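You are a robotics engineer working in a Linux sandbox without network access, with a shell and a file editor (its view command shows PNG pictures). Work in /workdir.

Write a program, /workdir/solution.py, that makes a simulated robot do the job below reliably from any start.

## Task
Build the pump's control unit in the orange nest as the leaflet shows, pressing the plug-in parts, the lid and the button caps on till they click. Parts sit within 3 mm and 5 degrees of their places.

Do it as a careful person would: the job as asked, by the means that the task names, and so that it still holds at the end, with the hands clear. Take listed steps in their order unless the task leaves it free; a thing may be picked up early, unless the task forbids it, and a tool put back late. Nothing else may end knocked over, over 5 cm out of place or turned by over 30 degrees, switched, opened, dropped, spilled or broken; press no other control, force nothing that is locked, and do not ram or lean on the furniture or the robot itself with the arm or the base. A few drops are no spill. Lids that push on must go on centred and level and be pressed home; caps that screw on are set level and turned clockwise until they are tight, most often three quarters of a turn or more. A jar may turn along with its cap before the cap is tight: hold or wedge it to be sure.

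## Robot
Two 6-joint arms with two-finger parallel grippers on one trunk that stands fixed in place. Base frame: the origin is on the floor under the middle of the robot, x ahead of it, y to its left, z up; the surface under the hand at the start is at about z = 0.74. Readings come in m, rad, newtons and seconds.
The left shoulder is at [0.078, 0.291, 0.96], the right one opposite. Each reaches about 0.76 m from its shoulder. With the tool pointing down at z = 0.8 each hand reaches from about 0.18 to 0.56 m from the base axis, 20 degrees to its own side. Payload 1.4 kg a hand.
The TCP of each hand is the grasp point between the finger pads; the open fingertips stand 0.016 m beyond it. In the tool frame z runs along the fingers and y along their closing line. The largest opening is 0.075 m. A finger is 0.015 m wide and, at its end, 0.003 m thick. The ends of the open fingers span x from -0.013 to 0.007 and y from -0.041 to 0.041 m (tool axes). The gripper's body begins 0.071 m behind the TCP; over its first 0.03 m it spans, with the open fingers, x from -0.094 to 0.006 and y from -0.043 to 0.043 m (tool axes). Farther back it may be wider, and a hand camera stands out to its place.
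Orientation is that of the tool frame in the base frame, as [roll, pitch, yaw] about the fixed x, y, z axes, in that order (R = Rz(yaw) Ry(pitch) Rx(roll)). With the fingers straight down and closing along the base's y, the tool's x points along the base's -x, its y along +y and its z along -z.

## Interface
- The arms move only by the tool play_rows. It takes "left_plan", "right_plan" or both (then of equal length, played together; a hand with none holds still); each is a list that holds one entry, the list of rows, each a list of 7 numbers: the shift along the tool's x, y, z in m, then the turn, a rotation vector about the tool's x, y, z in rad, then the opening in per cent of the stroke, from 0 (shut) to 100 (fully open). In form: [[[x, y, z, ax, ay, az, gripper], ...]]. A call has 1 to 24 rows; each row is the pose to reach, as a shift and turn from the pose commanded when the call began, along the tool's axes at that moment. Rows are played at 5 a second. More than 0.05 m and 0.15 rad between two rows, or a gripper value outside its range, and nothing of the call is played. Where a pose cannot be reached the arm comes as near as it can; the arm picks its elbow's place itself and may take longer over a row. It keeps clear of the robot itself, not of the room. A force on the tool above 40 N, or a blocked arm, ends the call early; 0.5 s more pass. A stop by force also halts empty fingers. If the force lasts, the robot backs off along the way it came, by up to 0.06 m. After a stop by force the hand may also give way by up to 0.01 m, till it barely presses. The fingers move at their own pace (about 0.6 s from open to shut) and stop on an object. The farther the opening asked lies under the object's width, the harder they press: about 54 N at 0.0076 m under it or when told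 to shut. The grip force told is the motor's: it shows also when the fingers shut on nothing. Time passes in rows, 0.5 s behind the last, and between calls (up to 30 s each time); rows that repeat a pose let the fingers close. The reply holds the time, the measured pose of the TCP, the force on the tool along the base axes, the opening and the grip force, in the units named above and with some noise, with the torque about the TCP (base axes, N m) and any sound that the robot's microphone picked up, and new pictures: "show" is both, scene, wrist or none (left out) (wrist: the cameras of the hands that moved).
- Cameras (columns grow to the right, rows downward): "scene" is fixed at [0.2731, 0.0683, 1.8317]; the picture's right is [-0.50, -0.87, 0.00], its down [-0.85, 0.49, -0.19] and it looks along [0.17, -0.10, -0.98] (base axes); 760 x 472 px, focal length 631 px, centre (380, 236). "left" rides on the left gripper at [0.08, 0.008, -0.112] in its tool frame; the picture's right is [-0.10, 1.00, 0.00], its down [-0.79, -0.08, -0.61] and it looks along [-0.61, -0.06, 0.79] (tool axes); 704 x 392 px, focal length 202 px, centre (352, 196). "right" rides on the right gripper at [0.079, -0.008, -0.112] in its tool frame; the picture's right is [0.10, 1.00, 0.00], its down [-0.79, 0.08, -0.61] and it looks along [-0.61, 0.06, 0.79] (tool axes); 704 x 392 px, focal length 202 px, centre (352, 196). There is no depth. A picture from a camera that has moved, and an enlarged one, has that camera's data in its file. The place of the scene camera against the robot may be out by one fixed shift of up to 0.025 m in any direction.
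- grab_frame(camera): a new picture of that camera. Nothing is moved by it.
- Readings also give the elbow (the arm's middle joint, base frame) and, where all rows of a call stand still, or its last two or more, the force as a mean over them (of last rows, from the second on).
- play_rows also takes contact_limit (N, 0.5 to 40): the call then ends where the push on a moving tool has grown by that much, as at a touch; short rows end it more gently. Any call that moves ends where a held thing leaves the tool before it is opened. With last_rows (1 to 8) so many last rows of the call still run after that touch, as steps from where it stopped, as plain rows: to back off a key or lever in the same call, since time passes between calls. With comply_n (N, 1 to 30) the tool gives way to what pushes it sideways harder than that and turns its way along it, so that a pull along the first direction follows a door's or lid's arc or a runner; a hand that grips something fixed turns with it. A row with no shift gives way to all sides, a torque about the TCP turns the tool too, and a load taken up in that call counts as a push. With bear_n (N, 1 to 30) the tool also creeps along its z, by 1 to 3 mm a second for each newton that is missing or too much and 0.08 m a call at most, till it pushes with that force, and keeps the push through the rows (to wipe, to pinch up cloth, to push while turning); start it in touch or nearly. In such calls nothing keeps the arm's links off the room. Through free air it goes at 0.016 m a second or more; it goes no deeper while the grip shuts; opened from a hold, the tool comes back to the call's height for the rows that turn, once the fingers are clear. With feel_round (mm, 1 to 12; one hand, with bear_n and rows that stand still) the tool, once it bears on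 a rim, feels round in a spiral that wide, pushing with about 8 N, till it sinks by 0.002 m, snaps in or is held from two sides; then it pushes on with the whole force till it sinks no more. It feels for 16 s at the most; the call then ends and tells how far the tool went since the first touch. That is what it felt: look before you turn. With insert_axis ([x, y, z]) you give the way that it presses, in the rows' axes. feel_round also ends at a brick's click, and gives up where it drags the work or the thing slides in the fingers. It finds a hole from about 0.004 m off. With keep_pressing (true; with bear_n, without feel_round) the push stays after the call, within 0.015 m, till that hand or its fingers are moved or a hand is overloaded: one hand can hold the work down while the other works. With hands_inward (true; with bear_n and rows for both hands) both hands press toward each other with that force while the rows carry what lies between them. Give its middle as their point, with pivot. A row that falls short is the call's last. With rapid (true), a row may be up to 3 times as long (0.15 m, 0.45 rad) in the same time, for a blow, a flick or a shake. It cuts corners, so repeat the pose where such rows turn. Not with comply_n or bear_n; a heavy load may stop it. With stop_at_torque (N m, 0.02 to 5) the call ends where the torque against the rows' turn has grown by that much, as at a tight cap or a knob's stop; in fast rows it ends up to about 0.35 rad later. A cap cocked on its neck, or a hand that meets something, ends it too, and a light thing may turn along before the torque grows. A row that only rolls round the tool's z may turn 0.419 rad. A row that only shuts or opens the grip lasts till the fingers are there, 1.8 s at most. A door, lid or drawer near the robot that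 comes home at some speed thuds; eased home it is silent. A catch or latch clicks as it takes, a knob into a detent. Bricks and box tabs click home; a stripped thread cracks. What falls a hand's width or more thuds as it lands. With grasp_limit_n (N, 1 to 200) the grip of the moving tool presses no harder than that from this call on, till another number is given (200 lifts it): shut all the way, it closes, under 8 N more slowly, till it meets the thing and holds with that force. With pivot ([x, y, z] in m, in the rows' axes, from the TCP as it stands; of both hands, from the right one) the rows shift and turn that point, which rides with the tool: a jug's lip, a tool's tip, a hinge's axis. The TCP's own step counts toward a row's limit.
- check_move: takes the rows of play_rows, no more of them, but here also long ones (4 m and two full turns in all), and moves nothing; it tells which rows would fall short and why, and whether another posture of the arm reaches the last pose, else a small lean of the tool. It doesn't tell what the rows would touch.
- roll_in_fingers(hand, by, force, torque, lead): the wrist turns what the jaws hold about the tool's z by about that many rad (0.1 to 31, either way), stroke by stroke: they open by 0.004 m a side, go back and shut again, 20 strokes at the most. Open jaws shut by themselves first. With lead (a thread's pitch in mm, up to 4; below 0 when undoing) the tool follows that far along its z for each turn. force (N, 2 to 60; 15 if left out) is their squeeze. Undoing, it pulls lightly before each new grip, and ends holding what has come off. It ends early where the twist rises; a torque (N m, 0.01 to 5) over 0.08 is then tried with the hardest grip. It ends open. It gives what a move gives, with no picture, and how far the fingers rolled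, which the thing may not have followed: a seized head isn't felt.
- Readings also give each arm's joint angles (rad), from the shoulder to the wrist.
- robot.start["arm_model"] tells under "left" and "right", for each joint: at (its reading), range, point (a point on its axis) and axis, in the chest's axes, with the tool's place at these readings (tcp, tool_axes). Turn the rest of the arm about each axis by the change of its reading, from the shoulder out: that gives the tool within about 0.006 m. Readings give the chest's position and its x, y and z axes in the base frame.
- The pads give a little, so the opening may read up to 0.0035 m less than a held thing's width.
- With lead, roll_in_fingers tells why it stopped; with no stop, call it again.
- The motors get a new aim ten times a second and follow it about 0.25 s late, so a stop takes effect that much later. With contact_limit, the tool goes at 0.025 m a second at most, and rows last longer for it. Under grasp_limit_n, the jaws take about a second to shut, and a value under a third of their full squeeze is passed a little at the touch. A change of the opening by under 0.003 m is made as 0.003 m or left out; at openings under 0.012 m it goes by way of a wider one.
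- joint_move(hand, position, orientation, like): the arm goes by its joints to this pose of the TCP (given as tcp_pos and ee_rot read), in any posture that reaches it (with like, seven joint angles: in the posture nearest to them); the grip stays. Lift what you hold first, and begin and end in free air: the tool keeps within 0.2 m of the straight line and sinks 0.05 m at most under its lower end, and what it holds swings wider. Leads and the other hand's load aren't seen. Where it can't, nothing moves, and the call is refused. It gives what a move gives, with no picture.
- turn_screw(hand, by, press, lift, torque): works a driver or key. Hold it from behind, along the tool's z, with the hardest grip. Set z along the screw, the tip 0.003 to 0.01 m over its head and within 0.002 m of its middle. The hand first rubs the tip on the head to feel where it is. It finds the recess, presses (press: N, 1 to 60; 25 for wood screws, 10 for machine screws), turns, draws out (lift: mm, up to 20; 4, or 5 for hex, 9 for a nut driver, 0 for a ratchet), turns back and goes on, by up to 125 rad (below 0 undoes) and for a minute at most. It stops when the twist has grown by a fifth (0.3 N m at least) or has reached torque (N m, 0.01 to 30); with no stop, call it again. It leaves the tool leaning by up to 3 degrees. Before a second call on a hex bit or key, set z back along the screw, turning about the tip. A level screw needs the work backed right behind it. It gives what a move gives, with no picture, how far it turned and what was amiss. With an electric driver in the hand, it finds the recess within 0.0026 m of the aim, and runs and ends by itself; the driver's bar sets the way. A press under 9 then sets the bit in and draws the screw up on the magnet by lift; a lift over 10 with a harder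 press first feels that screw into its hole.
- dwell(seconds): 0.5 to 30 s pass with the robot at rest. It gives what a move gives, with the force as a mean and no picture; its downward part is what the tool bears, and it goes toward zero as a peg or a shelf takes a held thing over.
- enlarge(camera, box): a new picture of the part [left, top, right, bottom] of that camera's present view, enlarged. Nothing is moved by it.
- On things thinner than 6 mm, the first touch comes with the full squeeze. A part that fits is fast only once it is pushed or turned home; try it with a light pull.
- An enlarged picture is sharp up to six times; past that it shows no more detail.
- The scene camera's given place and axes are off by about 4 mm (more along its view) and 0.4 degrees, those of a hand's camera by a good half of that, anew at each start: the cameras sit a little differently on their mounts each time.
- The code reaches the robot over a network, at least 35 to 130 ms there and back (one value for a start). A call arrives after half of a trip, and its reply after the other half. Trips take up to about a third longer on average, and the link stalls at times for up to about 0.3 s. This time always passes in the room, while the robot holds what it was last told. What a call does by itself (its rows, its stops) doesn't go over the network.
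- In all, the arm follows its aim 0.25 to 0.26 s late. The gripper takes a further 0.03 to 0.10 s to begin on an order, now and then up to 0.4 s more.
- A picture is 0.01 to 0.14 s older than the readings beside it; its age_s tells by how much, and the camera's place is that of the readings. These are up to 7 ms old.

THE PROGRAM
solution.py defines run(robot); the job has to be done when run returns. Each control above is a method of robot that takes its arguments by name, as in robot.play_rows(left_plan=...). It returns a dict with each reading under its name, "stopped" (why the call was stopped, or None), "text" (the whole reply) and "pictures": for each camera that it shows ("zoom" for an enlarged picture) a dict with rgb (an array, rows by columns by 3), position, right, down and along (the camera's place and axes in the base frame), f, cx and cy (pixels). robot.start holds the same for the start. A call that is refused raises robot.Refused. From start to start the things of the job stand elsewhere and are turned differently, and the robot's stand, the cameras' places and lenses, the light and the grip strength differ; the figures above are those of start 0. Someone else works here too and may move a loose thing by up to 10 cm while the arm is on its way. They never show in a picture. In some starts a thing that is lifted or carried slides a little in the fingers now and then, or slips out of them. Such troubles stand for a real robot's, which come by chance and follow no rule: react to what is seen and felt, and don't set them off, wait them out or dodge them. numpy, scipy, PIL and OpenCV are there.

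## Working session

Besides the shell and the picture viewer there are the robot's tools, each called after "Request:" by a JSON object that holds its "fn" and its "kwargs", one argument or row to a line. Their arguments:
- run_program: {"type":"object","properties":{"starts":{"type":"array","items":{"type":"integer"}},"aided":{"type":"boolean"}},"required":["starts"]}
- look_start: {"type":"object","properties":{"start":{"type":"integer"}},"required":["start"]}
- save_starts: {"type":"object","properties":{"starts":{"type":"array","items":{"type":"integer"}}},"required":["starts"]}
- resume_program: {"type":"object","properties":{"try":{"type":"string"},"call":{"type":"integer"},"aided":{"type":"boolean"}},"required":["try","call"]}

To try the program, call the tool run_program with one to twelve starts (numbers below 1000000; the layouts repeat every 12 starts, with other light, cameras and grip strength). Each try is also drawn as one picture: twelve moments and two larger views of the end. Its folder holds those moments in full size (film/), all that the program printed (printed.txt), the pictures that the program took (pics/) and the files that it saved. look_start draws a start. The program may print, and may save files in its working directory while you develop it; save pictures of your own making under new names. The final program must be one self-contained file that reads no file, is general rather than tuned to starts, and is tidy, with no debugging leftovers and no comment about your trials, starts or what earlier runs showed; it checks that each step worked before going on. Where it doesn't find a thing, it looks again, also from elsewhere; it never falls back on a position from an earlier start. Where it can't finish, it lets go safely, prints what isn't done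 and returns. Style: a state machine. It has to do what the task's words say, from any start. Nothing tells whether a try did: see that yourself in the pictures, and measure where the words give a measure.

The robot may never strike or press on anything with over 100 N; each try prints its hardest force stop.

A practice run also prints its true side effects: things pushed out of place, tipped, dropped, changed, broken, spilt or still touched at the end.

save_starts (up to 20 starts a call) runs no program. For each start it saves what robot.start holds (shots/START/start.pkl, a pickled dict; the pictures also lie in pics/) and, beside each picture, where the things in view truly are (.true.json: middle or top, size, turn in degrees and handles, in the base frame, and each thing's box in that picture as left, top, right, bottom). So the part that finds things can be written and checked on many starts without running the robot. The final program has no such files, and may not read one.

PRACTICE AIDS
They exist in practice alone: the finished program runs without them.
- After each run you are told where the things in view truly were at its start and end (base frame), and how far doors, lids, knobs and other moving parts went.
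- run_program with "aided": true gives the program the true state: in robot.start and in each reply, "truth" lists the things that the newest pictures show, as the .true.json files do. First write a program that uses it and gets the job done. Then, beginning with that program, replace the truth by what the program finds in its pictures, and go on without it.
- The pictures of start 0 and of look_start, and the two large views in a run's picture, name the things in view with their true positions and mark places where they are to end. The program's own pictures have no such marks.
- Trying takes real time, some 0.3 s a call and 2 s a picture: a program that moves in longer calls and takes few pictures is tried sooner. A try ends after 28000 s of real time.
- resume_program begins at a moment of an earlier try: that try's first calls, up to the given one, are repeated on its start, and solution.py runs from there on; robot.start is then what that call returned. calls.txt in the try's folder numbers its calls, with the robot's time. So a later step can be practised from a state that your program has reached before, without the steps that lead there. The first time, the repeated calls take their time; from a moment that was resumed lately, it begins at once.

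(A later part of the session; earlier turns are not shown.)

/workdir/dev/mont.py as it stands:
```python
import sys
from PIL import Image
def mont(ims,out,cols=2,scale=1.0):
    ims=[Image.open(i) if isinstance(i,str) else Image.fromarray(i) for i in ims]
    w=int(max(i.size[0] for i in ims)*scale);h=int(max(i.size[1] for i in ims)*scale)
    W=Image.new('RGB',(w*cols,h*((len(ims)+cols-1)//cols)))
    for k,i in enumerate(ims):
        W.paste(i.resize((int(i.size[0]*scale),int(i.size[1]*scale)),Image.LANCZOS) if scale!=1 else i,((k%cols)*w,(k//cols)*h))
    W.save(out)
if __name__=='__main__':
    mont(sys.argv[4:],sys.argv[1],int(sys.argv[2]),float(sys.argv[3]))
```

```bash
cd /workdir && cat src/5_arm.py
```

```text
# ---------------------------------------------------------------- the arm's geometry
# Joint angles: azimuth, shoulder, elbow, wrist pitch, wrist roll, spin.

SIDE = {'left': 1, 'right': -1}
DOWN = np.diag([-1.0, 1, -1])
LOWEST = np.array([-2.5, -1.5, 0.42, -1.536, -1.536, -2.059])
HIGHEST = np.array([2.5, 2.059, 3.0, 1.536, 1.536, 2.059])
AXES = [2, 1, 1, 1, 0, 2]
STIFFNESS = np.array([80, 80, 80, 11, 11, 11])
STICTION = np.array([0.24, 0.65, 0.45, 0.33, 0.32, 0.38]) * DEG
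SCATTER = np.array([0.09, 0.15, 0.3, 0.19, 0.1, 0.1]) * DEG
SHAKEN = np.array([1, 0, 0, 1, 1, 1])
SAG = np.array([0, 0.1, 0.03, 0.3, 0, 0]) * DEG
HANG = np.array([0, 0, 0, 0.07, 0.135, 0]) * DEG
BACKLASH = np.array([0.16, 0, 0, 0, 0, 0]) * DEG
WEIGHTS = ((0, (0, 0, 0)), (11.8, (0, 0, 0.132)), (9.8, (0.12, 0, 0.05)), (4.4, (0, 0, -0.05)), (3.4, (0, 0, -0.03)),
           (6.9, (0, 0, -0.07)))
UPPER_ARM, FOREARM, WRIST, HAND = 0.264, (0.245, 0.06), 0.074, np.array([0.044, 0, 0.1663])
STRAIGHT = math.atan2(FOREARM[1], FOREARM[0])
CAMERA = np.array([0.0795, 0, -0.1127])
WIDEST = 0.075


def shoulder(side):
    return np.array([0.06, 0.3 * side, 0.96])


def stand(points):
    """The height over the bench of the robot's own stand, with a margin."""
    return 0.132 * (points[..., 0] < 0.172) * (np.abs(points[..., 1]) < 0.42)


def links(side, q):
    """The frames of the six joints and of the tool."""
    steps = (pose(rot('z', q[0]), shoulder(side)),
             pose(rot('y', q[1]), (0.02, 0, 0)),
             pose(rot('y', q[2] - math.pi / 2), (0, 0, UPPER_ARM)),
             pose(rot('y', q[3] - math.pi / 2), (FOREARM[0], 0, FOREARM[1])),
             pose(rot('x', q[4]), (0, 0, -WRIST)),
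             pose(rot('z', q[5])),
             pose(DOWN, DOWN @ HAND))
    return list(itertools.accumulate(steps, np.matmul))


def jacobian(frames, point):
    axes = np.array([T[:3, k] for T, k in zip(frames, AXES)])
    return np.c_[np.cross(axes, point - np.array([T[:3, 3] for T in frames[:6]])), axes].T


def flexure(side, q):
    """How far the joints give under the arm's weight, and how they turn for a shift of the tool."""
    frames = links(side, q)
    centres = np.array([apply(T, centre) for T, (_, centre) in zip(frames, WEIGHTS)])
    weights = np.array([weight for weight, _ in WEIGHTS])
    moments = np.array([weights[k:] @ (centres[k:] - frames[k][:3, 3]) for k in range(6)])
    J = jacobian(frames, frames[6][:3, 3])
    torque = (np.cross(UP, moments) * J[3:].T).sum(1)
    return SAG * torque + HANG * np.tanh(torque / 0.05), np.linalg.solve(J.T @ J + 1e-6 * np.eye(6), J[:3].T)


def joints_for(side, T):
    """The joint angles for tool poses; the elbow is straight where they are out of reach."""
    x, z = -T[..., :3, 0], T[..., :3, 2]
    wrist = T[..., :3, 3] - T[..., :3, :3] @ HAND - shoulder(side)
    azimuth = np.arctan2(wrist[..., 1], wrist[..., 0])
    out = np.stack([np.cos(azimuth), np.sin(azimuth), 0 * azimuth], -1)
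    pitch = np.arctan2(-(z * out).sum(-1), -z[..., 2])
    roll = np.arcsin(np.clip((z * np.cross(UP, out)).sum(-1), -1, 1))
    ahead = np.cos(pitch)[..., None] * out - np.sin(pitch)[..., None] * UP
    spin = np.arctan2((x * np.cross(ahead, z)).sum(-1), (x * ahead).sum(-1))
    r = (wrist * out).sum(-1) - 0.02 + WRIST * np.sin(pitch)
    h = wrist[..., 2] + WRIST * np.cos(pitch)
    lower = math.hypot(*FOREARM)
    bend = np.arccos(np.clip((r * r + h * h - UPPER_ARM ** 2 - lower ** 2) / (2 * UPPER_ARM * lower), -1, 1))
    lean = np.arctan2(r, h) - np.arctan2(lower * np.sin(bend), UPPER_ARM + lower * np.cos(bend))
    elbow = bend + STRAIGHT
    return np.stack([azimuth, lean, elbow, pitch + math.pi - lean - elbow, roll, spin], -1)


def gripper_solids(width):
    solids = [Block('hidden', (-94, 8), (-width / MM / 2 - 28, width / MM / 2 + 28), (-72, -49)),
              Block('hidden', (-94, 8), (-58, 58), (-101, -72))]
    sections = ((-50, -68, 3, 24), (-11.4, -30, 1.1, 7.8), (15.7, -7, 0.58, 2.95))
    for s in (-1, 1):
        for (z0, back0, in0, out0), (z1, back1, in1, out1) in zip(sections, sections[1:]):
            y = sorted(s * (width / MM / 2 + d) for d in (in0, out0))
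            solids.append(Block('finger', (back0, 5.5), y, (z0, z1),
                                flare=(back0 - back1, 0, *(in0 - in1, out1 - out0)[::s])))
    return solids


def hull_points():
    """Points on the shut gripper: x, y, z, the side that they move to as it opens, and the room that they need."""
    def line(a, b, step):
        return np.linspace(a, b, int(np.linalg.norm(np.subtract(a, b)) / step) + 2)

    def box(x, y, z):
        return np.array(np.meshgrid(x, line(*y, 12), z)).reshape(3, -1).T

    finger = [line((-10, y, 15.7), (5.5, y, 15.7), 4) for y in (0.3, 3)]
    for sections in (((5.5, 3, 15.7), (5.5, 7.8, -11), (5.5, 25, -52), (5.5, 25, -71)),
                     ((-10, 3, 15.7), (-32, 7.8, -11), (-72, 25, -52), (-94, 25, -71)),
                     ((5.5, 0.3, 15.7), (5.5, 1, -25)), ((-10, 0.3, 15.7), (-45, 1, -25))):
        finger += [line(a, b, 5 if a[2] > 0 else 9)[1:] for a, b in zip(sections, sections[1:])]
    finger = np.concatenate(finger)
    body = np.concatenate([box(x, (-50, 50), (-71, -101)) for x in (-94, 6)]
                          + [box(x, (-23, 23), z) for x, z in ((89, -105), (101, -122), (70, -120))])
    points = np.concatenate([finger, finger * [1, -1, 1], body])
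    sides = np.repeat([1, -1, 0], [len(finger), len(finger), len(body)])
    margins = 1.5 + 4 * ramp(np.hypot(points[:, 0], points[:, 2] - 15.7), 12, 110)
    return points * MM, sides, margins * MM


HULL, HULL_SIDES, HULL_MARGINS = hull_points()


def hull(opening):
    return HULL + np.outer(HULL_SIDES, (0, opening / 2, 0))


def camera_mount(side):
    return pose(rot('z', (90 + 5.6 * side) * DEG) @ rot('x', -37.75 * DEG), CAMERA + (0, 0.0078 * side, 0))


def camera_pose(shot):
    R = np.array([shot['right'], shot['down'], shot['along']]).T
    return pose(Rotation.from_matrix(R).as_matrix(), shot['position'])


# ---------------------------------------------------------------- moving an arm

class Interrupted(Exception):
    """The robot ended a move early."""


def row_length(twist):
    """The size of a step, in rows of a comfortable length."""
    return np.maximum(np.linalg.norm(twist[..., :3], axis=-1) / 0.04, np.linalg.norm(twist[..., 3:], axis=-1) / 0.125)


class Arm:
    """One arm with its camera. Joint angles are as the motors read them; poses are true ones."""

    def __init__(self, robot, hand):
        self.robot, self.hand, self.side = robot, hand, SIDE[hand]
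        self.offsets, self.shift, self.slack = np.zeros(6), np.zeros(3), np.zeros(6)
        self.mount = self.seen_mount = camera_mount(self.side)
        self.gain = np.ones(3, np.float32)
        self.opening, self.load, self.heard = WIDEST, np.zeros((0, 3)), ''
        self.read(robot.start)
        self.aim = self.q

    def read(self, reply):
        """Takes the joint angles from their own readings and from the tool's, which is finer."""
        T = pose(Rotation.from_euler('xyz', reply[self.hand + '_ee_rot']).as_matrix(), reply[self.hand + '_tcp_pos'])
        a, s = reply[self.hand + '_joint angles'], self.side
        q = np.array([-s * a[0], a[1], a[3], a[4], s * (a[5] - math.pi / 2), s * a[6]])
        frames, weight = links(s, q), np.repeat([7, 1], 3)
        J = jacobian(frames, T[:3, 3]) * weight[:, None]
        error = gap(frames[6], T, np.zeros(3)) * weight
        self.q = q + np.linalg.solve(J.T @ J + np.eye(6), J.T @ error)
        self.width = reply[self.hand + '_gripper_width']

    def frames(self, q, flexed=None):
        droop, per_shift = flexed or flexure(self.side, q)
        return links(self.side, q + self.offsets + droop + per_shift @ self.shift)

    def tool(self, q=None):
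        return self.frames(self.q + self.slack if q is None else q)[6]

    def rough_joints(self, T):
        return joints_for(self.side, shifted(T, -self.shift)) - self.offsets

    def joints(self, T):
        """The readings for a pose, or for the nearest one that the elbow reaches."""
        wanted = self.rough_joints(T)
        q = self.drawn_in(wanted)
        for _ in range(4):
            step = wanted - self.rough_joints(self.tool(q))
            q = self.drawn_in(q + step * 0.1 / max(np.abs(step).max(), 0.1))
        return q

    def bend(self, q):
        """How far the elbow may still straighten. The readings' error grows without bounds as it does."""
        return q[..., 2] - max(LOWEST[2], STRAIGHT + math.sqrt(9.4 * np.hypot(*self.shift[:2])))

    def drawn_in(self, q):
        return q + max(-0.03 - self.bend(q), 0) * np.array([0, -0.5, 1, -0.5, 0, 0])

    def room(self, q):
        """How far the nearest joint is from its end."""
        return np.minimum(np.minimum(q - LOWEST, HIGHEST - q).min(-1), self.bend(q))

    def strain(self, q, least=0.08):
        """0 for an easy posture, more near the joints' ends, infinite at them."""
        cost = (ramp(np.minimum(q - LOWEST, HIGHEST - q), 0.4, 0.08) ** 2).sum(-1) + 7 * ramp(self.bend(q), 0.56, 0.08) ** 2
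        return np.where(self.room(q) > least, cost, np.inf)

    def rates(self, point):
        """How a point of the tool moves and turns with each joint's reading."""
        T = self.tool(self.q)
        return np.array([gap(T, self.tool(self.q + 1e-3 * step), point) for step in np.eye(6)]).T / 1e-3

    def fingers(self):
        return gripper_solids(self.width), self.tool()

    # -------- pictures

    def develop(self, shot):
        self.q = joints_for(self.side, camera_pose(shot) @ inv(camera_mount(self.side)))
        return Picture(shot['rgb'] * self.gain, self.tool() @ self.mount, shot['f'], shot['cx'], shot['cy'])

    def frame(self):
        return self.develop(self.robot.grab_frame(camera=self.hand)['pictures'][self.hand])

    def zoom(self, points, margin):
        """An enlarged picture round these points."""
        shot = self.robot.start['pictures'][self.hand]
        whole = Picture(shot['rgb'], self.tool() @ self.mount, shot['f'], shot['cx'], shot['cy'])
        uv, pad = whole.project(points), margin / whole.grain(points)[:, None]
        low, high = (uv - pad).min(0), (uv + pad).max(0)
        size = whole.size * np.clip(((high - low) / whole.size).max(), 1 / 6, 1)
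        corner = np.clip((low + high - size) / 2, 0, whole.size - size)
        box = [int(round(v)) for v in (*corner, *(corner + size))]
        return self.develop(self.robot.enlarge(camera=self.hand, box=box)['pictures']['zoom'])

    # -------- plain moves

    def jump(self, q):
        """Goes to a posture by the robot's own joint move, which also tells us what it is commanded to."""
        T, s = links(self.side, q)[6], self.side
        like = [-s * q[0], q[1], 0, q[2], q[3], math.pi / 2 + s * q[4], s * q[5]]
        self.read(self.robot.joint_move(hand=self.hand, position=T[:3, 3].tolist(), like=[float(v) for v in like],
                                        orientation=Rotation.from_matrix(T[:3, :3]).as_euler('xyz').tolist()))
        self.aim = q

    def play(self, path):
        """Commands these postures, a row each, or more where a step is too long for one."""
        ahead = list(np.clip(path, LOWEST - (0, 0, 0.05, 0, 0, 0), HIGHEST))
        while ahead:
            start, rows = inv(links(self.side, self.aim)[6]), [np.zeros(6)]
            while ahead and len(rows) <= 24 and np.linalg.norm(rows[-1][3:]) < 2:
                row = to_twist(start @ links(self.side, ahead[0])[6])
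                if row_length(row - rows[-1]) > 1.18:
                    ahead.insert(0, (self.aim + ahead[0]) / 2)
                else:
                    rows.append(row)
                    self.aim = ahead.pop(0)
            plan = [[*row.tolist(), float(100 * self.opening / WIDEST)] for row in rows[1:]]
            reply = self.robot.play_rows(**{self.hand + '_plan': [plan]})
            self.heard += reply['text']
            self.read(reply)
            self.slack = -BACKLASH * np.tanh((self.aim - self.q) / 0.002)
            if reply['stopped']:
                self.aim = self.q
                raise Interrupted(reply['stopped'])

    def glide(self, waypoints, pace=1.0):
        """Follows straight lines in joint space, with a gentle start and end."""
        path = [self.aim, *np.clip(waypoints, LOWEST - (0, 0, 0.05, 0, 0, 0), HIGHEST)]
        path = np.concatenate([path[:1]] + [np.linspace(a, b, 7)[1:] for a, b in zip(path, path[1:])])
        tools = [links(self.side, q)[6] for q in path]
        steps = np.array([to_twist(inv(a) @ b) for a, b in zip(tools, tools[1:])])
        along = np.r_[0, np.cumsum(row_length(steps) + 1e-6)]
        count = math.ceil(along[-1] / pace) + 2
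        k = np.arange(count)
        speed = np.minimum(np.minimum(k + 1, count - k) / 3, 1)
        marks = np.cumsum(speed) / speed.sum() * along[-1]
        self.play(np.array([np.interp(np.r_[marks, along[-1]], along, joint) for joint in path.T]).T)

    def grip(self, opening):
        self.opening = min(opening, WIDEST)
        self.play([self.aim] * 4)

    def raised(self, q, by):
        """The posture that much higher, leaning outward if the arm needs it."""
        T = shifted(self.tool(q), by * UP)
        lean = 2 * DEG * np.array([math.sin(q[0]), -math.cos(q[0]), 0])
        for k in range(30):
            higher = self.joints(turned(T, k * lean, T[:3, 3]))
            if self.room(higher) > np.clip(self.room(q) - 0.01, -0.02, 0.04):
                return higher
        return q - np.array([0, 2.5, 0, 0, 0, 0]) * by

    def above(self, q, level):
        """The posture raised till the gripper and its load are above a level."""
        points = np.concatenate([hull(self.opening), self.load])
        for _ in range(3):
            placed = apply(self.tool(q), points)
            short = (np.maximum(level, BENCH + stand(placed - (0.02, 0, 0))) - placed[:, 2]).max()
            if short > MM:
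                q = self.raised(q, short)
        return q

    def go(self, q, pace=1.0, via=()):
        """Glides to a posture, commanding as much more as friction will hold back."""
        before = via[-1] if len(via) else self.q
        self.glide([*via, q + STICTION * np.clip((q - before) / (0.5 * DEG), -1, 1)], pace)

    def go_straight(self, q, pace=0.4):
        a, b = self.tool(), self.tool(q)
        way = to_twist(inv(a) @ b)
        via = [self.joints(a @ from_twist(way * part)) for part in (0.25, 0.5, 0.75)]
        self.go(q, pace, [step for step in via if self.room(step) > -0.05])

    def lift(self, level):
        higher = self.above(self.q, level)
        if self.tool(higher)[2, 3] > self.tool()[2, 3] + 6 * MM:
            self.go_straight(higher)

    def travel(self, q, level):
        """Goes to above a posture, keeping above a level on the way."""
        self.lift(level)
        path = [self.above(step, level) for step in np.linspace(self.q, self.above(q, level), 7)[1:]]
        self.go(path[-1], 1.0, path[:-1])
        self.aim = self.q + np.clip(self.aim - self.q, -1.5 * STICTION, 1.5 * STICTION)

    # -------- fine moves

    def settle(self, goal, point, tolerance, axes=np.eye(3), tries=12):
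        """Brings a point of the tool to its place at the goal in spite of the joints' stick and slip.

        tolerance is three shifts in mm along `axes` and three turns in degrees. Every joint that
        moves lands a little at random, so each try moves only those that are worth it. The light
        joints get there with a fading shake, which leaves them in the middle of their friction.
        It ends early where the tool touches something."""
        scale = np.block([[axes.T, np.zeros((3, 3))], [np.zeros((3, 3)), np.eye(3)]])
        scale /= (np.array(tolerance) * np.repeat([MM, DEG], 3))[:, None]
        choices = np.array(list(itertools.product((0, 1), repeat=6)))[1:]
        extra, self.slack = np.zeros(6), np.zeros(6)
        for attempt in range(tries):
            error = scale @ gap(self.tool(), goal, point)
            if attempt and error @ error < 1:
                return True
            J = scale @ self.rates(point)
            steps = np.linalg.pinv(J * choices[:, None]) @ error * choices
            left = ((error - steps @ J.T) ** 2).sum(1)
            scatter = choices @ ((J * SCATTER) ** 2).sum(0)
            merit = np.where(left < 0.6, left + 0.3 * scatter, 1e3 + left) + 1e6 * (choices[:, 0] + attempt == 0)
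            step = steps[merit.argmin()]
            before, way = self.q, np.sign(step)
            push, shake = way * STICTION * (1 - SHAKEN), np.abs(way) * STICTION * SHAKEN
            aim = self.drawn_in(before + step) + push + way * extra
            self.play([aim + size * shake for size in (3, -3, 2.5, -2, 1.5, -1, 0)])
            if (np.abs(self.aim - self.q) > 4 * STICTION + 0.3 * DEG).any():
                self.play([self.q] * 2)
                break
            stuck = (push != 0) & ((self.q - before) * way < 0.1 * DEG)
            self.aim = self.aim - np.where(step == 0, 0.5, 0.35) * ~stuck * (self.aim - self.q - push)
            extra, self.slack = stuck * (extra + 0.1 * DEG), np.zeros(6)
        return False

    def come_down(self, goal, point):
        """Lines up straight above a goal, and goes down to it."""
        q = self.joints(goal)
        above = self.raised(q, 0.02)
        self.go_straight(above, 0.5)
        self.settle(self.tool(above), point, (1.8, 1.8, 5, 2, 2, 1.5), tries=4)
        self.go_straight(q, 0.3)

    def skid(self, point):
        """The level direction in which the soft joints let a point of the tool slide when it is pushed onto something."""
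        J = jacobian(self.frames(self.q), apply(self.tool(), point))[:3]
        return unit(J / STIFFNESS @ J[2] * (1, 1, 0))

    def swung(self, T, point, by):
        """The tool pose reached from T by the shoulder joint alone when a point of the tool has risen by that much."""
        q = self.joints(T)
        start, step = self.tool(q), np.array([0, 1.0, 0, 0, 0, 0])
        rate = gap(start, self.tool(q + 0.01 * step), point)[2] / 0.01
        return self.tool(q + step * by / rate) @ inv(start) @ T

    def lower(self, point, by):
        """Lowers a point of the tool by the shoulder joint alone, so that the others stay where they are."""
        aim = self.q.copy()
        aim[1] += STICTION[1] - by / self.rates(point)[2, 1]
        self.play(np.linspace(self.aim, aim, 7)[[1, 2, 3, 4, 5, 6, 6]])

    def press(self, point, force, pace=0.15):
        """Pushes straight down at a point of the tool, by commanding what the soft joints will give."""
        J = jacobian(self.frames(self.q), apply(self.tool(), point))
        self.glide([self.q - force * J[2] / STIFFNESS], pace)
```

```bash
cd /workdir && cat src/6_plan.py; cat dev/harness.py; cat build.sh
```

```text
# ---------------------------------------------------------------- planning

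PAD = np.array([-0.002, 0, 0.009])
WIDER_TO_PICK, WIDER_TO_RELEASE = 0.015, 0.009
REGRIP_COST, TIGHT_COST = 2.5, 30
LEEWAY = 3.5 * MM
BEND_TO_INSERT = 16 * DEG
REGRIP_SPOTS = ((0.37, 0.3), (0.34, 0), (0.37, -0.3))


def furniture(nest, points):
    """Heights over the bench to keep above: the leaflet and cartons behind the nest, the bench's edges, the stand."""
    x, y, _ = np.moveaxis(apply(inv(nest), points), -1, 0)
    leaflet = np.clip(2 * (y - 0.195), 0, 0.3) * (np.abs(x) < 0.23)
    return np.max([leaflet, 0.16 * (y > 0.26), 0.02 * ((points[..., 0] < 0.19) | (np.abs(x) > 0.67)), stand(points)], axis=0)


def bench_grid(cell):
    x, y = np.meshgrid(np.arange(0.1, 0.9, cell), np.arange(-0.75, 0.75, cell), indexing='ij')
    return np.stack([x, y, np.full(x.shape, BENCH)], -1)


class Relief:
    """The height of everything on the bench, in cells of a millimetre."""

    GRID = bench_grid(MM)

    def __init__(self, nest, bodies):
        self.exact = (BENCH + furniture(nest, self.GRID)).astype(np.float32)
        for solids, T in bodies:
            corners = apply(T, corners_of(solids))
            (i0, j0), (i1, j1) = self.cell(corners.min(0)), self.cell(corners.max(0))
            cells = self.GRID[i0:i1 + 1, j0:j1 + 1]
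            eye = T[:3, 3] + 100 * UP
            rays = unit(cells.reshape(-1, 3) - eye)
            heights = (eye[2] + rays[:, 2] * cast([(solids, T)], eye, rays)[0]).reshape(cells.shape[:2])
            self.exact[i0:i1 + 1, j0:j1 + 1] = np.maximum(self.exact[i0:i1 + 1, j0:j1 + 1], heights)
        self.grown = np.array([cv2.dilate(self.exact, cv2.getStructuringElement(cv2.MORPH_ELLIPSE, (n, n)))
                               for n in (5, 15, 2, 7)])

    def cell(self, points):
        index = np.rint((points[..., :2] - self.GRID[0, 0, :2]) / MM).astype(int)
        return np.clip(index, 0, np.array(self.exact.shape) - 1)

    def clearance(self, tools, openings, made):
        """The least spare room under the fingertips, and under the rest of the gripper.

        A grip that is made already has used up its margin for error, so it needs less."""
        far = HULL_MARGINS > 3.5 * MM
        tips, rest = np.empty((2, len(tools)))
        for first in range(0, len(tools), 2000):
            some = slice(first, first + 2000)
            T = tools[some]
            points = HULL @ T[:, :3, :3].transpose(0, 2, 1) + T[:, None, :3, 3]
            points += HULL_SIDES[:, None] * (T[:, :3, 1] * openings[some, None] / 2)[:, None]
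            index = self.cell(points)
            spare = points[..., 2] - HULL_MARGINS - self.grown[far + 2 * made[some, None], index[..., 0], index[..., 1]]
            spare += LEEWAY * made[some, None]
            tips[some], rest[some] = spare[:, ~far].min(1), spare[:, far].min(1)
        return tips, rest

    def under(self, point, eye, kind):
        """What a part lies on, if its middle is seen in line with a point."""
        reach, half = int(0.7 * kind.radius / MM), (kind.hi - kind.lo).min() / 2
        middles = eye + np.outer(np.arange(BENCH + 0.06 + half, BENCH, -2 * MM) - eye[2], (point - eye) / (point - eye)[2])
        for middle, (i, j) in zip(middles, self.cell(middles)):
            if middle[2] - half <= np.percentile(self.exact[i - reach:i + reach, j - reach:j + reach], 75):
                break
        return middle - half * UP

    def free_spots(self, radius, wishes):
        """A clear spot on the bench near each wished one."""
        free = cv2.distanceTransform((self.exact < BENCH + MM).astype(np.uint8), cv2.DIST_L2, 5)[::10, ::10] * MM
        cells, spots = self.GRID[::10, ::10], []
        for wish in wishes:
            merit = np.minimum(free - radius, 0.09) - 0.3 * np.linalg.norm(cells[..., :2] - wish, axis=-1)
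            reach = np.hypot(cells[..., 0] - shoulder(1)[0], np.abs(cells[..., 1]) - shoulder(1)[1])
            merit -= 2 * (free < radius + 0.015) + (np.abs(reach - 0.36) > 0.14)
            spots.append(cells[np.unravel_index(merit.argmax(), merit.shape)])
        return spots


@functools.cache
def grips_for(kind):
    """Ways to hold a part: tool poses in its frame, widths and costs.

    For each direction of the fingers it keeps the firmest pinches that stay clear of two
    floors at once, a floor being the bench in one of the part's rests or one of its levels."""
    pad = np.array([(x, 0, z) for z in np.arange(0, 15.7, 1.5) for x in np.arange(4.75, -7 - 0.85 * (15.7 - z), -1.5)]) * MM
    floors = [(rest @ pose(rot('z', half)))[2] for rest in kind.rests for half in (0, math.pi)]
    floors = np.array(floors + [(0, 0, 1, -level) for level in kind.levels])
    pairs = np.array(list(itertools.combinations_with_replacement(range(len(floors)), 2)))
    tools, widths, costs = [], [], []
    for axis, middle, size, *weakness in kind.holds:
        middle, size = np.array(middle) * MM, np.array(size) * MM
        closing, a, b = np.roll(np.eye(3), -axis, axis=0)
        along_a, along_b = (np.linspace(-1, 1, 15) * (size @ e / 2 + 2 * MM) for e in (a, b))
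        offsets = (along_a[:, None, None] * a + along_b[:, None] * b).reshape(-1, 3)
        for angle, flip in itertools.product(np.arange(0, 360, 5) * DEG, (1, -1)):
            z = math.cos(angle) * a + math.sin(angle) * b
            R = np.c_[np.cross(flip * closing, z), flip * closing, z]
            touch = offsets[:, None] + (pad - PAD) @ R.T
            inside = (np.abs(touch) <= size / 2).all(2)
            count = np.maximum(inside.sum(1), 1)
            off_centre = np.linalg.norm((touch * inside[..., None]).sum(1), axis=1) / count
            cost = np.where(count >= 8, 35 / count + off_centre / 0.015, np.inf)
            tcp = middle + offsets - R @ PAD
            lowest = (hull(size[axis] + WIDER_TO_PICK) @ R.T @ floors[:, :3].T - HULL_MARGINS[:, None]).min(0)
            clear = (tcp @ floors[:, :3].T + floors[:, 3] + lowest > 0.2 * MM).T
            table = np.where(clear[pairs[:, 0]] & clear[pairs[:, 1]], cost, np.inf)
            for k in set(table.argmin(1)[np.isfinite(table.min(1))]):
                points = np.array([hull(size[axis] + wider) for wider in (WIDER_TO_PICK, WIDER_TO_RELEASE)]) @ R.T + tcp[k]
                if all((solid.distance(points) > np.minimum(HULL_MARGINS, 4 * MM)).all() for solid in kind.solids):
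                    tools.append(pose(R, tcp[k]))
                    widths.append(size[axis])
                    costs.append(cost[k] + sum(weakness))
    return np.array(tools), np.array(widths), np.array(costs)


def effort(arm, tools, widths, wider, relief, made=False, inserting=False):
    """How awkward tool poses are for an arm: infinite where it can't reach them or would touch something.

    The fingers have to be clear both at the width that they hold and opened that much wider."""
    made, q = np.broadcast_to(made, len(tools)), arm.rough_joints(tools)
    cost = arm.strain(q, np.where(made, 0.02, 0.08))
    if inserting:
        cost[arm.bend(q) < BEND_TO_INSERT * np.where(made, 0.75, 1)] = np.inf
    for opening in (np.minimum(widths + wider, WIDEST), widths):
        some = np.flatnonzero(np.isfinite(cost))
        tips, rest = relief.clearance(tools[some], opening[some], made[some])
        cost[some] += np.where(np.minimum(tips, rest) >= 0, 0.75 * ramp(rest, 0.012, 0) ** 2, np.inf)
    cost[some] += 1.5 * (arm.room(arm.rough_joints(shifted(tools[some], 0.03 * UP))) < 0.04)
    return cost + 0.5 * (np.arccos(np.clip(-tools[:, 2, 2], -1, 1)) / (45 * DEG)) ** 2


class Step:
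    """One carry: the arm and grip, the part's pose at each end, and whether it ends at the seat."""

    def __init__(self, arm, grip, width, source, target, final):
        self.arm, self.grip, self.width = arm, grip, width
        self.source, self.target, self.final = source, target, final


def grip_costs(kind, poses, arms, relief, holding=None, inserting=False):
    """For poses of a part that rest alike: the costs by pose, arm and grip, and which of its turns gives them."""
    grips, widths, _ = grips_with(kind, holding)
    up = (poses[0] @ kind.turns[:, None] @ grips)[..., 2, :]
    low = up[..., 3] + (up[..., :3] @ HULL[::7].T).min(-1)
    turn, grip = np.nonzero((np.abs(up[..., 1]) < 0.2) & (up[..., 2] < -0.4) & (low > BENCH))
    tools = (poses[:, None] @ kind.turns[turn] @ grips[grip]).reshape(-1, 4, 4)
    setting = (np.tile(widths[grip], len(poses)), WIDER_TO_RELEASE if inserting else WIDER_TO_PICK, relief,
               np.tile(grip == len(grips_for(kind)[0]), len(poses)), inserting)
    tilt, sight = np.arccos(np.clip(-tools[:, 2, :3] @ np.array([UP, unit(PAD - CAMERA)]).T, -1, 1)).T
    extra = 7 * (tilt / (45 * DEG)) ** 2 + 1.5 * (sight / (70 * DEG)) ** 2 + 2 * kind.round * ramp(sight, 25 * DEG, 10 * DEG)
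    extra = np.where(tilt < 38 * DEG, extra, np.inf) if inserting else 0
    costs = np.full((len(poses), len(arms), len(kind.turns), len(grips)), np.inf, np.float32)
    for k, arm in enumerate(arms):
        costs[:, k, turn, grip] = (effort(arm, tools, *setting) + extra).reshape(len(poses), -1)
    return costs.min(2), costs.argmin(2)


def grips_with(kind, holding):
    """The grips for a part, and last the one that holds it now, if any."""
    if holding is None:
        return grips_for(kind)
    return [np.concatenate([known, [made]]) for known, made in zip(grips_for(kind), (holding.grip, holding.width, 0.5))]


def plan_step(kind, source, seat, arms, relief, holding=None):
    """The first carry of the cheapest series that brings a part to its seat, or None.

    holding is a Step whose grip is made already."""
    grips, widths, firmness = grips_with(kind, holding)
    start, start_turn = grip_costs(kind, source[None], arms, relief, holding)
    if holding:
        start[:], start_turn[:] = np.inf, 0
        start[0, arms.index(holding.arm), -1] = 0
    targets, (ends, turns) = seat[None], grip_costs(kind, seat[None], arms, relief, holding, True)
    onward = np.zeros(1)
    if not (start + ends + firmness).min() < (ends + firmness).min() + REGRIP_COST + 1:
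        spots = relief.free_spots(kind.radius, REGRIP_SPOTS)
        for rest in kind.rests:
            poses = np.array([kind.placed(rest, spot, yaw) for spot in spots for yaw in kind.headings(rest, 20 * DEG)])
            costs, best = grip_costs(kind, poses, arms, relief, holding)
            targets, ends, turns = np.r_[targets, poses], np.r_[ends, costs], np.r_[turns, best]
        onward = np.r_[0, np.full(len(targets) - 1, np.inf)]
        for _ in range(5):
            carried = (ends + onward[:, None, None]).min(0) + firmness
            if holding:
                carried[:, -1] = np.inf
            onward[1:] = REGRIP_COST + (ends[1:] + carried).min((1, 2))
    total = start + firmness + ends + onward[:, None, None]
    target, arm, grip = np.unravel_index(total.argmin(), total.shape)
    if np.isinf(total[target, arm, grip]):
        return None
    return Step(arms[arm], grips[grip], widths[grip], source @ kind.turns[start_turn[0, arm, grip]],
                targets[target] @ kind.turns[turns[target, arm, grip]], target == 0)


def leaning_tools(step):
    """Tool orientations with a level closing line, and the lowest point of the fingertips in each."""
    leans, yaws = np.array(list(itertools.product(range(-10, 57, step), range(0, 360, step)))).T
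    R = Rotation.from_euler('yz', np.c_[-leans, yaws], degrees=True).as_matrix() @ DOWN
    return R, np.outer(np.clip(leans, -6, 5), (MM, 0, 0)) + (0, 0, 15.7 * MM)


def poses_of(R, points):
    T = np.tile(np.eye(4), (len(R), 1, 1))
    T[:, :3, :3], T[:, :3, 3] = R, points
    return T


def plan_pinch(kind, source, arms, relief):
    """A Step without a target that just takes hold of a part, even askew, or None. The relief includes the part.

    Where there is no other way, it opens the fingers less wide and leaves them less room."""
    R, tips = leaning_tools(3)
    closing, best = R[:, :, 1] @ source[:3, :3], (np.inf, None)
    for tight, (_, middle, size, *_), arm, rise in itertools.product((False, True), kind.holds, arms, (-4, -1, 2, 4)):
        if tight and best[0] < TIGHT_COST:
            break
        middle = apply(source, np.array(middle) * MM)
        widths = np.abs(closing) @ size * MM if kind.large else np.ptp(closing @ kind.corners.T, axis=1)
        widths -= 5 * MM * tight
        tools = poses_of(R, middle + rise * MM * UP - R[:, :, 2] * (1, 1, 0) * 0.009 - UP * (R[:, 2] * tips).sum(1)[:, None])
        costs = effort(arm, tools, widths + WIDER_TO_PICK, 0, relief, tight) + 0.3 * rise + TIGHT_COST * tight
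        costs += 4 * np.abs(closing).sum(1) + np.where(widths + WIDER_TO_PICK > WIDEST, np.inf, 0)
        k = costs.argmin()
        if costs[k] < best[0]:
            best = costs[k], Step(arm, inv(source) @ tools[k], widths[k], source, None, False)
    return best[1]


def plan_push(point, arms, relief):
    """The arm, its shut fingers' lowest point and the tool's pose for pressing on a point, or None."""
    R, tips = leaning_tools(5)
    tools = poses_of(R, point - (R @ tips[..., None])[..., 0])
    costs = np.array([effort(arm, tools, np.zeros(len(R)), 0, relief) + 12 * (1 + R[:, 2, 2]) for arm in arms])
    arm, best = np.unravel_index(costs.argmin(), costs.shape)
    return (arms[arm], tips[best], tools[best]) if np.isfinite(costs.min()) else None


def rested(kind, T, leeway=6 * MM):
    """The pose put exactly on the bench if no corner has to go far for that, else T itself."""
    ups = np.array([(rest @ turn)[2, :3] for rest in kind.rests for turn in kind.turns])
    up = T[:3, :3] @ ups[np.argmax(ups @ T[2, :3])]
    level = turned(T, np.cross(up, UP), apply(T, kind.middle))
    level = shifted(level, (BENCH - apply(level, kind.corners)[:, 2].min()) * UP)
    return level if (apply(T, kind.corners) - apply(level, kind.corners))[:, 2].max() < leeway and up[2] > 0.95 else T


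def viewpoints(arm, point, distance, level, nest):
    """Postures from which the camera sees a point ahead of the fingers: joints, lines of sight and costs."""
    angles = np.array(list(itertools.product(range(-105, 106, 15), range(-40, 41, 10), range(-60, 21, 8))))
    toward = point - shoulder(arm.side)
    R = rot('z', math.atan2(toward[1], toward[0])) @ Rotation.from_euler('zxy', angles, degrees=True).as_matrix() @ DOWN
    sight = R @ rot('y', -15 * DEG)[:, 2]
    tools = poses_of(R, point - distance * sight - R @ CAMERA)
    q = arm.rough_joints(tools)
    points = hull(WIDEST)[::5] @ R.transpose(0, 2, 1) + tools[:, None, :3, 3]
    floor = level if nest is None else np.maximum(level, BENCH + 0.04 + furniture(nest, points + (0.02, 0, 0)))
    good = np.isfinite(arm.strain(q)) & (arm.bend(q) > 12 * DEG) & (sight[:, 2] < -0.55)
    good &= (points[..., 2] > floor).all(1) & (points[..., 0] > 0.17).all(1)
    return q[good], sight[good], arm.strain(q[good])


# ================= development harness (not part of the final program)
import pickle, os, time, traceback, sys
np.set_printoptions(precision=2, suppress=True, linewidth=200)
_print = print
_trace = open('trace.txt', 'w', buffering=1)
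def print(*a, **k):
    _print(*a, file=_trace)
    if str(a[0]).startswith(('gave up', 'Traceback', 'the control')) or 'Error' in str(a[0]): _print(str(a[0])[-500:], *a[1:])
DEV = dict(n=0, calls=0, state='', truth={}, t0=time.time(), clock=0, log=[])
LIMIT, PART_LIMIT = globals().get('LIMIT', 2200), globals().get('PART_LIMIT', 420)
class Spy:
    def __init__(self, robot):
        self._r = robot; self.start = robot.start; self.Refused = robot.Refused
    def __getattr__(self, name):
        f = getattr(self._r, name)
        def call(**kw):
            DEV['calls'] += 1
            r = f(**kw)
            DEV['clock'] = r.get('clock', DEV['clock'])
            for t in r.get('truth', []) or []:
                DEV['truth'].setdefault(t['name'], []).append((DEV['calls'], t))
            extra = [l for l in r['text'].split('\n') if not l.startswith(('left', 'right', 'chest', 'clock', 'stops so far'))]
            if name in ('play_rows', 'joint_move') and extra: print('      >', DEV['calls'], ' | '.join(extra)[:300])
            DEV['log'].append((DEV['calls'], name, kw, {k: v for k, v in r.items() if k not in ('pictures', 'text')}))
            return r
        return call
_fit = fit
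FITS = []
def fit(group, T, picture, others, doubt, reach, axes=np.eye(3)):
    out = _fit(group, T, picture, others, doubt, reach, axes)
    FITS.append((picture, group, T, others, doubt, reach, axes, out, sys._getframe(2 if sys._getframe(1).f_code.co_name == 'fit_part' else 1).f_code.co_name))
    return out
_develop = Arm.develop
def flush():
    if not FITS: return
    pics = {}
    for f in FITS: pics.setdefault(id(f[0]), []).append(f)
    for fs in pics.values():
        p = fs[0][0]; q = Picture(np.clip(p.rgb, 0, 255).astype('uint8'), p.T, p.f, *p.centre)
        pickle.dump((q, [f[1:] for f in fs]), open(f'fit_{getattr(p, "call", 0):04d}_{DEV["state"]}.pkl', 'wb'))
        best = {}
        for f in fs:
            key = (f[8], f[1][-1][0][0].colour)
            best[key] = max(best.get(key, 0), f[7][1])
        print('      fit', getattr(p, 'call', 0), ' '.join(f'{k[0]}/{k[1]}={v:.2f}' for k, v in best.items()))
    FITS.clear()
def develop(self, shot):
    flush()
    p = _develop(self, shot); p.call = DEV['calls']
    if shot['f'] < 210: pickle.dump((Picture(np.clip(p.rgb, 0, 255).astype('uint8'), p.T, p.f, *p.centre), self.fingers()), open(f'wide_{p.call:04d}.pkl', 'wb'))
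    return p
Arm.develop = develop
def dump_state(job, state):
    r = job.robot; job.robot = None
    for a in job.arms: a.robot = None
    class P(pickle.Pickler):
        def persistent_id(self, o):
            if isinstance(o, Kind): return next(k for k, v in globals().items() if v is o and k.isupper())
    P(open(f'state_{DEV["calls"]:04d}.pkl', 'wb')).dump((job, state.__name__, DEV['calls'], {h: {**r.start['pictures'][h]} for h in SIDE}))
    job.robot = r
    for a in job.arms: a.robot = r
def load_state(path):
    class U(pickle.Unpickler):
        def persistent_load(self, k): return globals()[k]
        def find_class(self, m, n): return globals()[n] if n in globals() and isinstance(globals()[n], type) else super().find_class(m, n)
    return U(open(path, 'rb')).load()
def traced(f):
    @functools.wraps(f)
    def g(job):
        flush(); DEV['state'] = f.__name__
        if f.__name__ != 'choose': dump_state(job, f)
        print(f'[{DEV["calls"]} {DEV["clock"]:.0f}s {time.time() - DEV["t0"]:.0f}r] {f.__name__} {job.part.name if job.part else ""}', flush=True)
        if STOP and f.__name__ == 'plan' and job.part.name == STOP: raise GiveUp('dev stop')
        if DEV['clock'] > LIMIT: raise GiveUp('end')
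        if f.__name__ in ('plan', 'align') and DEV['clock'] - DEV.setdefault('t_' + job.part.name, DEV['clock']) > PART_LIMIT: raise GiveUp('dev cap ' + job.part.name)
        out = f(job)
        if f.__name__ in ('plan', 'replan') and job.step and job.step.target is not None:
            s = job.step; a = s.arm
            def d(T): return f'{(T[:3,3]*1000).round().astype(int)} tilt {math.degrees(math.acos(min(1,-T[2,2])))*np.sign(-T[2,0]):.0f} q {np.degrees(a.joints(T)).round().astype(int)}'
            print(f'      {a.hand} w={s.width*1000:.0f} {d(s.source@s.grip)} -> {"SEAT" if s.final else "bench up=%.1f" % s.target[2,2]} {d(s.target@s.grip)}')
        if f.__name__ == 'calibrate':
            for a in job.arms: print('      ', a.hand, np.degrees(a.offsets), to_twist(a.mount @ inv(camera_mount(a.side))) * 1000)
            e = np.array([to_twist(inv(job.nest) @ a.tool(q) @ a.mount @ s) for a, q, s in job.sightings])
            print('       nest', job.nest[:3, 3] * 1000, round(math.degrees(math.atan2(job.nest[1, 0], job.nest[0, 0])), 1), len(e), 'rms', e[:, :3].std(0) * 1000, np.degrees(e[:, 3:].std(0)))
        return out
    return g
for _n in STATES:
    if hasattr(Job, _n): setattr(Job, _n, traced(getattr(Job, _n)))
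_run = run
def run(robot):
    import types
    m = sys.modules.setdefault(Job.__module__, types.ModuleType(Job.__module__)); m.__dict__.update({k: v for k, v in globals().items() if isinstance(v, type)})
    spy = Spy(robot)
    try:
        if RESUME:
            job, name, DEV['calls'], pics = load_state(RESUME)
            spy.start = {**robot.start, 'pictures': pics}; job.robot = spy
            for a in job.arms: a.robot = spy
            state = getattr(job, name)
        else: job = Job(spy); state = job.prepare
        for _ in range(3):
            try: job.run(state); break
            except GiveUp as e:
                print('gave up:', e)
                if str(e) in ('dev stop', 'end') or job.part is None or job.part.kind.large: break
                job.give_up(e); job.in_hand = None; job.part.place = inv(job.nest) @ job.seat(job.nest); job.stops = 0; state = job.choose
    except Exception:
        print(traceback.format_exc()[-1500:])
    flush()
    pickle.dump((DEV['log'], DEV['truth']), open('log.pkl', 'wb'))
    sys.stdout.flush()
#!/bin/bash
# build.sh [final | STOP_PART [RESUME_STATE]]
cd /workdir
cat src/[1-9]_*.py > core.py
if [ "$1" = final ]; then cp core.py solution.py; else
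{ cat core.py; echo; echo "STOP='$1'; RESUME='$2'; STATES='prepare calibrate survey choose look look_for_top search_tops lost plan pick carry replan set_down recover align insert fetch put_aside release check push_home finish'.split()"; [ -n "$EXP" ] && cat dev/$EXP.py; cat dev/harness.py; } > solution.py; fi
python3 -m py_compile solution.py
```

```bash
cd /workdir/dev && cat t7.py | head -50; sed -n 1,40p lib.py; ls
```

```text
from t21 import *
class R: start=pickle.load(open('/workdir/shots/0/start.pkl','rb'))
def truth_pose(k,t):
    rest=k.rests[1 if t['tilt']>45 else 0]
    return k.placed(rest,(*t['centre'][:2],BENCH),t['yaw']*DEG+(np.pi if k in(RELAY,FUSE) else 0))
FIT={r[0]:r[1] for r in pickle.load(open('/workdir/v/Rall.pkl','rb'))}
def setup(s):
    job=Job(R)
    for i,(s2,n,t,pic,f,nest) in enumerate(D):
        if s2!=s: continue
        job.nest=nest;k=NAMES[n]
        p=next((p for p in job.parts.values() if p.kind is k and p.pose is None),None)
        if p: p.pose=rested(k,FIT[i]) if 'cap' not in n or 'capa' in n else truth_pose(k,t)
    return job
def simulate(job,tag):
    line='';last=None
    def d(a,T): return f'{math.degrees(math.acos(min(1,-T[2,2])))*np.sign(-T[2,0]):.0f}/e{np.degrees(a.joints(T))[2]:.0f}'
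    state=job.choose
    try:
      while state!=job.finish:
        state=state()
        if state==job.look: job.part.place=np.eye(4);state=job.choose;line+='?'
        if state==job.pick:
            p,st=job.part,job.step;a=st.arm
            if p is not last: line+=' | '+p.name[:4]+':'
            last=p;far=f'[{d(a,st.source@st.grip)}]' if a.joints(st.source@st.grip)[2]<45*DEG or st.target is None else ''
            if st.target is None:
                spot=job.relief().free_spots(p.kind.radius,[(0.46,0.4*a.side)])[0];line+=f' FETCH {a.hand[0]}{st.width*1000:.0f}{far}'
                p.pose=shifted(p.pose,(spot-apply(p.pose,p.kind.middle))*(1,1,0));p.vetted=False
            else:
                line+=f' {a.hand[0]}{st.width*1000:.0f}{far}'+(f'>{d(a,st.target@st.grip)}' if st.final else '');p.pose=st.target
                if st.final: p.place=inv(job.nest)@job.seat(job.nest)
            state=job.choose
    except GiveUp as e: line+=f' GAVE UP {e} {(job.part.pose[:2,3]*1000).round()}'
    return f'{tag}{line}'
def layout(s): return simulate(setup(s),s)
if __name__=='__main__':
    with mp.Pool(2) as p: print('\n'.join(p.map(layout,[int(a) for a in sys.argv[1:]] or range(12,24))))
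import sys,pickle,glob,os
sys.path.insert(0,'/workdir');sys.path.insert(0,'/workdir/dev')
import core
from core import *
from mont import mont
np.set_printoptions(precision=2,suppress=True,linewidth=200)
class U(pickle.Unpickler):
    def persistent_load(self,k): return getattr(core,k)
    def find_class(self,m,n):
        o=getattr(core,n,None)
        return o if isinstance(o,type) and o.__module__=='core' else super().find_class(m,n)
def load(p): return U(open(p,'rb')).load()
def fl(p): return Picture(p.rgb.astype(np.float32),p.T,p.f,*p.centre)
def rundir(r): return glob.glob(f'/workdir/runs/{r}*')[0] if '_' not in r else '/workdir/runs/'+r
def fitfile(r,c): return glob.glob(f'{rundir(r)}/fit_{int(c):04d}_*.pkl')[0]
def draw(im,pic,group,T,others,col=(0,255,0),n=110):
    e=Edges(group,T,pic,others,measure(group)[1]/n)
    for u in e.uv: cv2.circle(im,(int(u[0]*8-4),int(u[1]*8-4)),6,col,-1,cv2.LINE_AA,3)
    return im
def u8(pic): return np.ascontiguousarray(np.clip(pic.rgb,0,255).astype('uint8'))
def overlay(path,raw=False):
    pic,fs=load(path);im=u8(pic);best={}
    for f in fs:
        k=(f[7],f[0][-1][0][0].colour)
        if k not in best or f[6][1]>=best[k][6][1]: best[k]=f
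    txt=os.path.basename(path)[4:-4]
    for (k,f),c in zip(best.items(),[(0,255,0),(255,0,255),(0,255,255),(255,255,0)]*3):
        if not raw: draw(im,pic,f[0],f[6][0],f[2],c)
        txt+=f' {k[0]}={f[6][1]:.2f}'
    cv2.putText(im,txt,(4,14),0,0.45,(255,255,255),1,cv2.LINE_AA)
    return im
if __name__=='__main__':
    # lib.py RUN CALL[r] ...
    ims=[]
    r=sys.argv[1]
    for a in sys.argv[2:]:
        if '_' in a: r=a;continue
        if a[0]=='w': ims.append(u8(load(f'{rundir(r)}/wide_{int(a[1:]):04d}.pkl')[0]))
        else: ims.append(overlay(fitfile(r,a.rstrip('r')),a.endswith('r')))
    mont(ims,'/workdir/v/o.png',2 if len(ims)<=6 else 3,1.0 if len(ims)<=6 else 0.8)
a.py
al.py
c1.py
c10.py
c11.py
c12.py
c13.py
c14.py
c15.py
c16.py
c17.py
c18.py
c19.py
c2.py
c20.py
c21.py
c22.py
c23.py
c24.py
c25.py
c26.py
c27.py
c28.py
c3.py
c4.py
c5.py
c6.py
c7.py
c8.py
c9.py
calls.py
col.py
crop.py
crop2.py
e.py
e1.py
e2.py
e3.py
e4.py
e5.py
e6.py
ed10.py
ed9.py
ex1.py
ex2.py
ex3.py
ex4.py
ex5.py
ex6.py
ex7.py
ex8.py
fit.py
geo.py
harness.py
held.py
held2.py
hs.py
ins.py
kin0.py
lg.py
lib.py
mont.py
pm.py
rect.py
seg.py
solid.py
sub.py
sum.py
t1.py
t10.py
t11.py
t12.py
t13.py
t14.py
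t15.py
t16.py
t17.py
t18.py
t19.py
t2.py
t20.py
t21.py
t22.py
t23.py
t24.py
t25.py
t26.py
t27.py
t28.py
t29.py
t3.py
t30.py
t4.py
t5.py
t6.py
t7.py
t8.py
t9.py
tm.py
tr.sh
```

```bash
cd /workdir/dev && time python3 t21.py 2>&1 | tail -20; nproc
```

```text
black cas xy 1.6 dz 0.2+-0.7 79 68 76 78 59 70 78 58 57 77 76 64
heat sink xy 1.4 dz -0.7+-2.3 64!11 64!21 76 68 74 73 71 67 64 67 27!130 74
circuit b xy 1.5 dz -1.0+-0.7 72 59 66 68 64 67 44 64 65 70 63 63!140
capacitor xy 1.4 dz 0.6+-1.3 69 68 76 63 70 65 75 71 73 75 76 69
relay     xy 1.6 dz -0.7+-1.8 75 64 73 70 63 58 68!78 66 67 69 57 58
fuse carr xy 1.4 dz 0.1+-1.9 78 49!12 50 65 70 40 31!75 74 39!99 53 34 55
number di xy 1.0 dz 0.4+-2.0 71 68 68 76 68 63 68 79 73 67!113 74 55
blue lid  xy 1.7 dz -0.6+-0.8 80 77!15 73 80 80 76 77 76 79 75 80 77
red butto xy 1.3 dz -0.1+-0.6 92!7 91 85 77 93 73 77 94 97 95 92 69
yellow bu xy 1.8 dz -0.1+-1.6 86 56 96 97 72 80 71 73 84 86!110 95 61
white but xy 1.3 dz 0.1+-1.0 96 96 95 89 86 89 89 94 95 82 82 83 89 95 95 88 89 93 91 91 90 83 92!134 97
65 s
2
real	1m6.566s
user	1m58.424s
sys	0m0.466s
```

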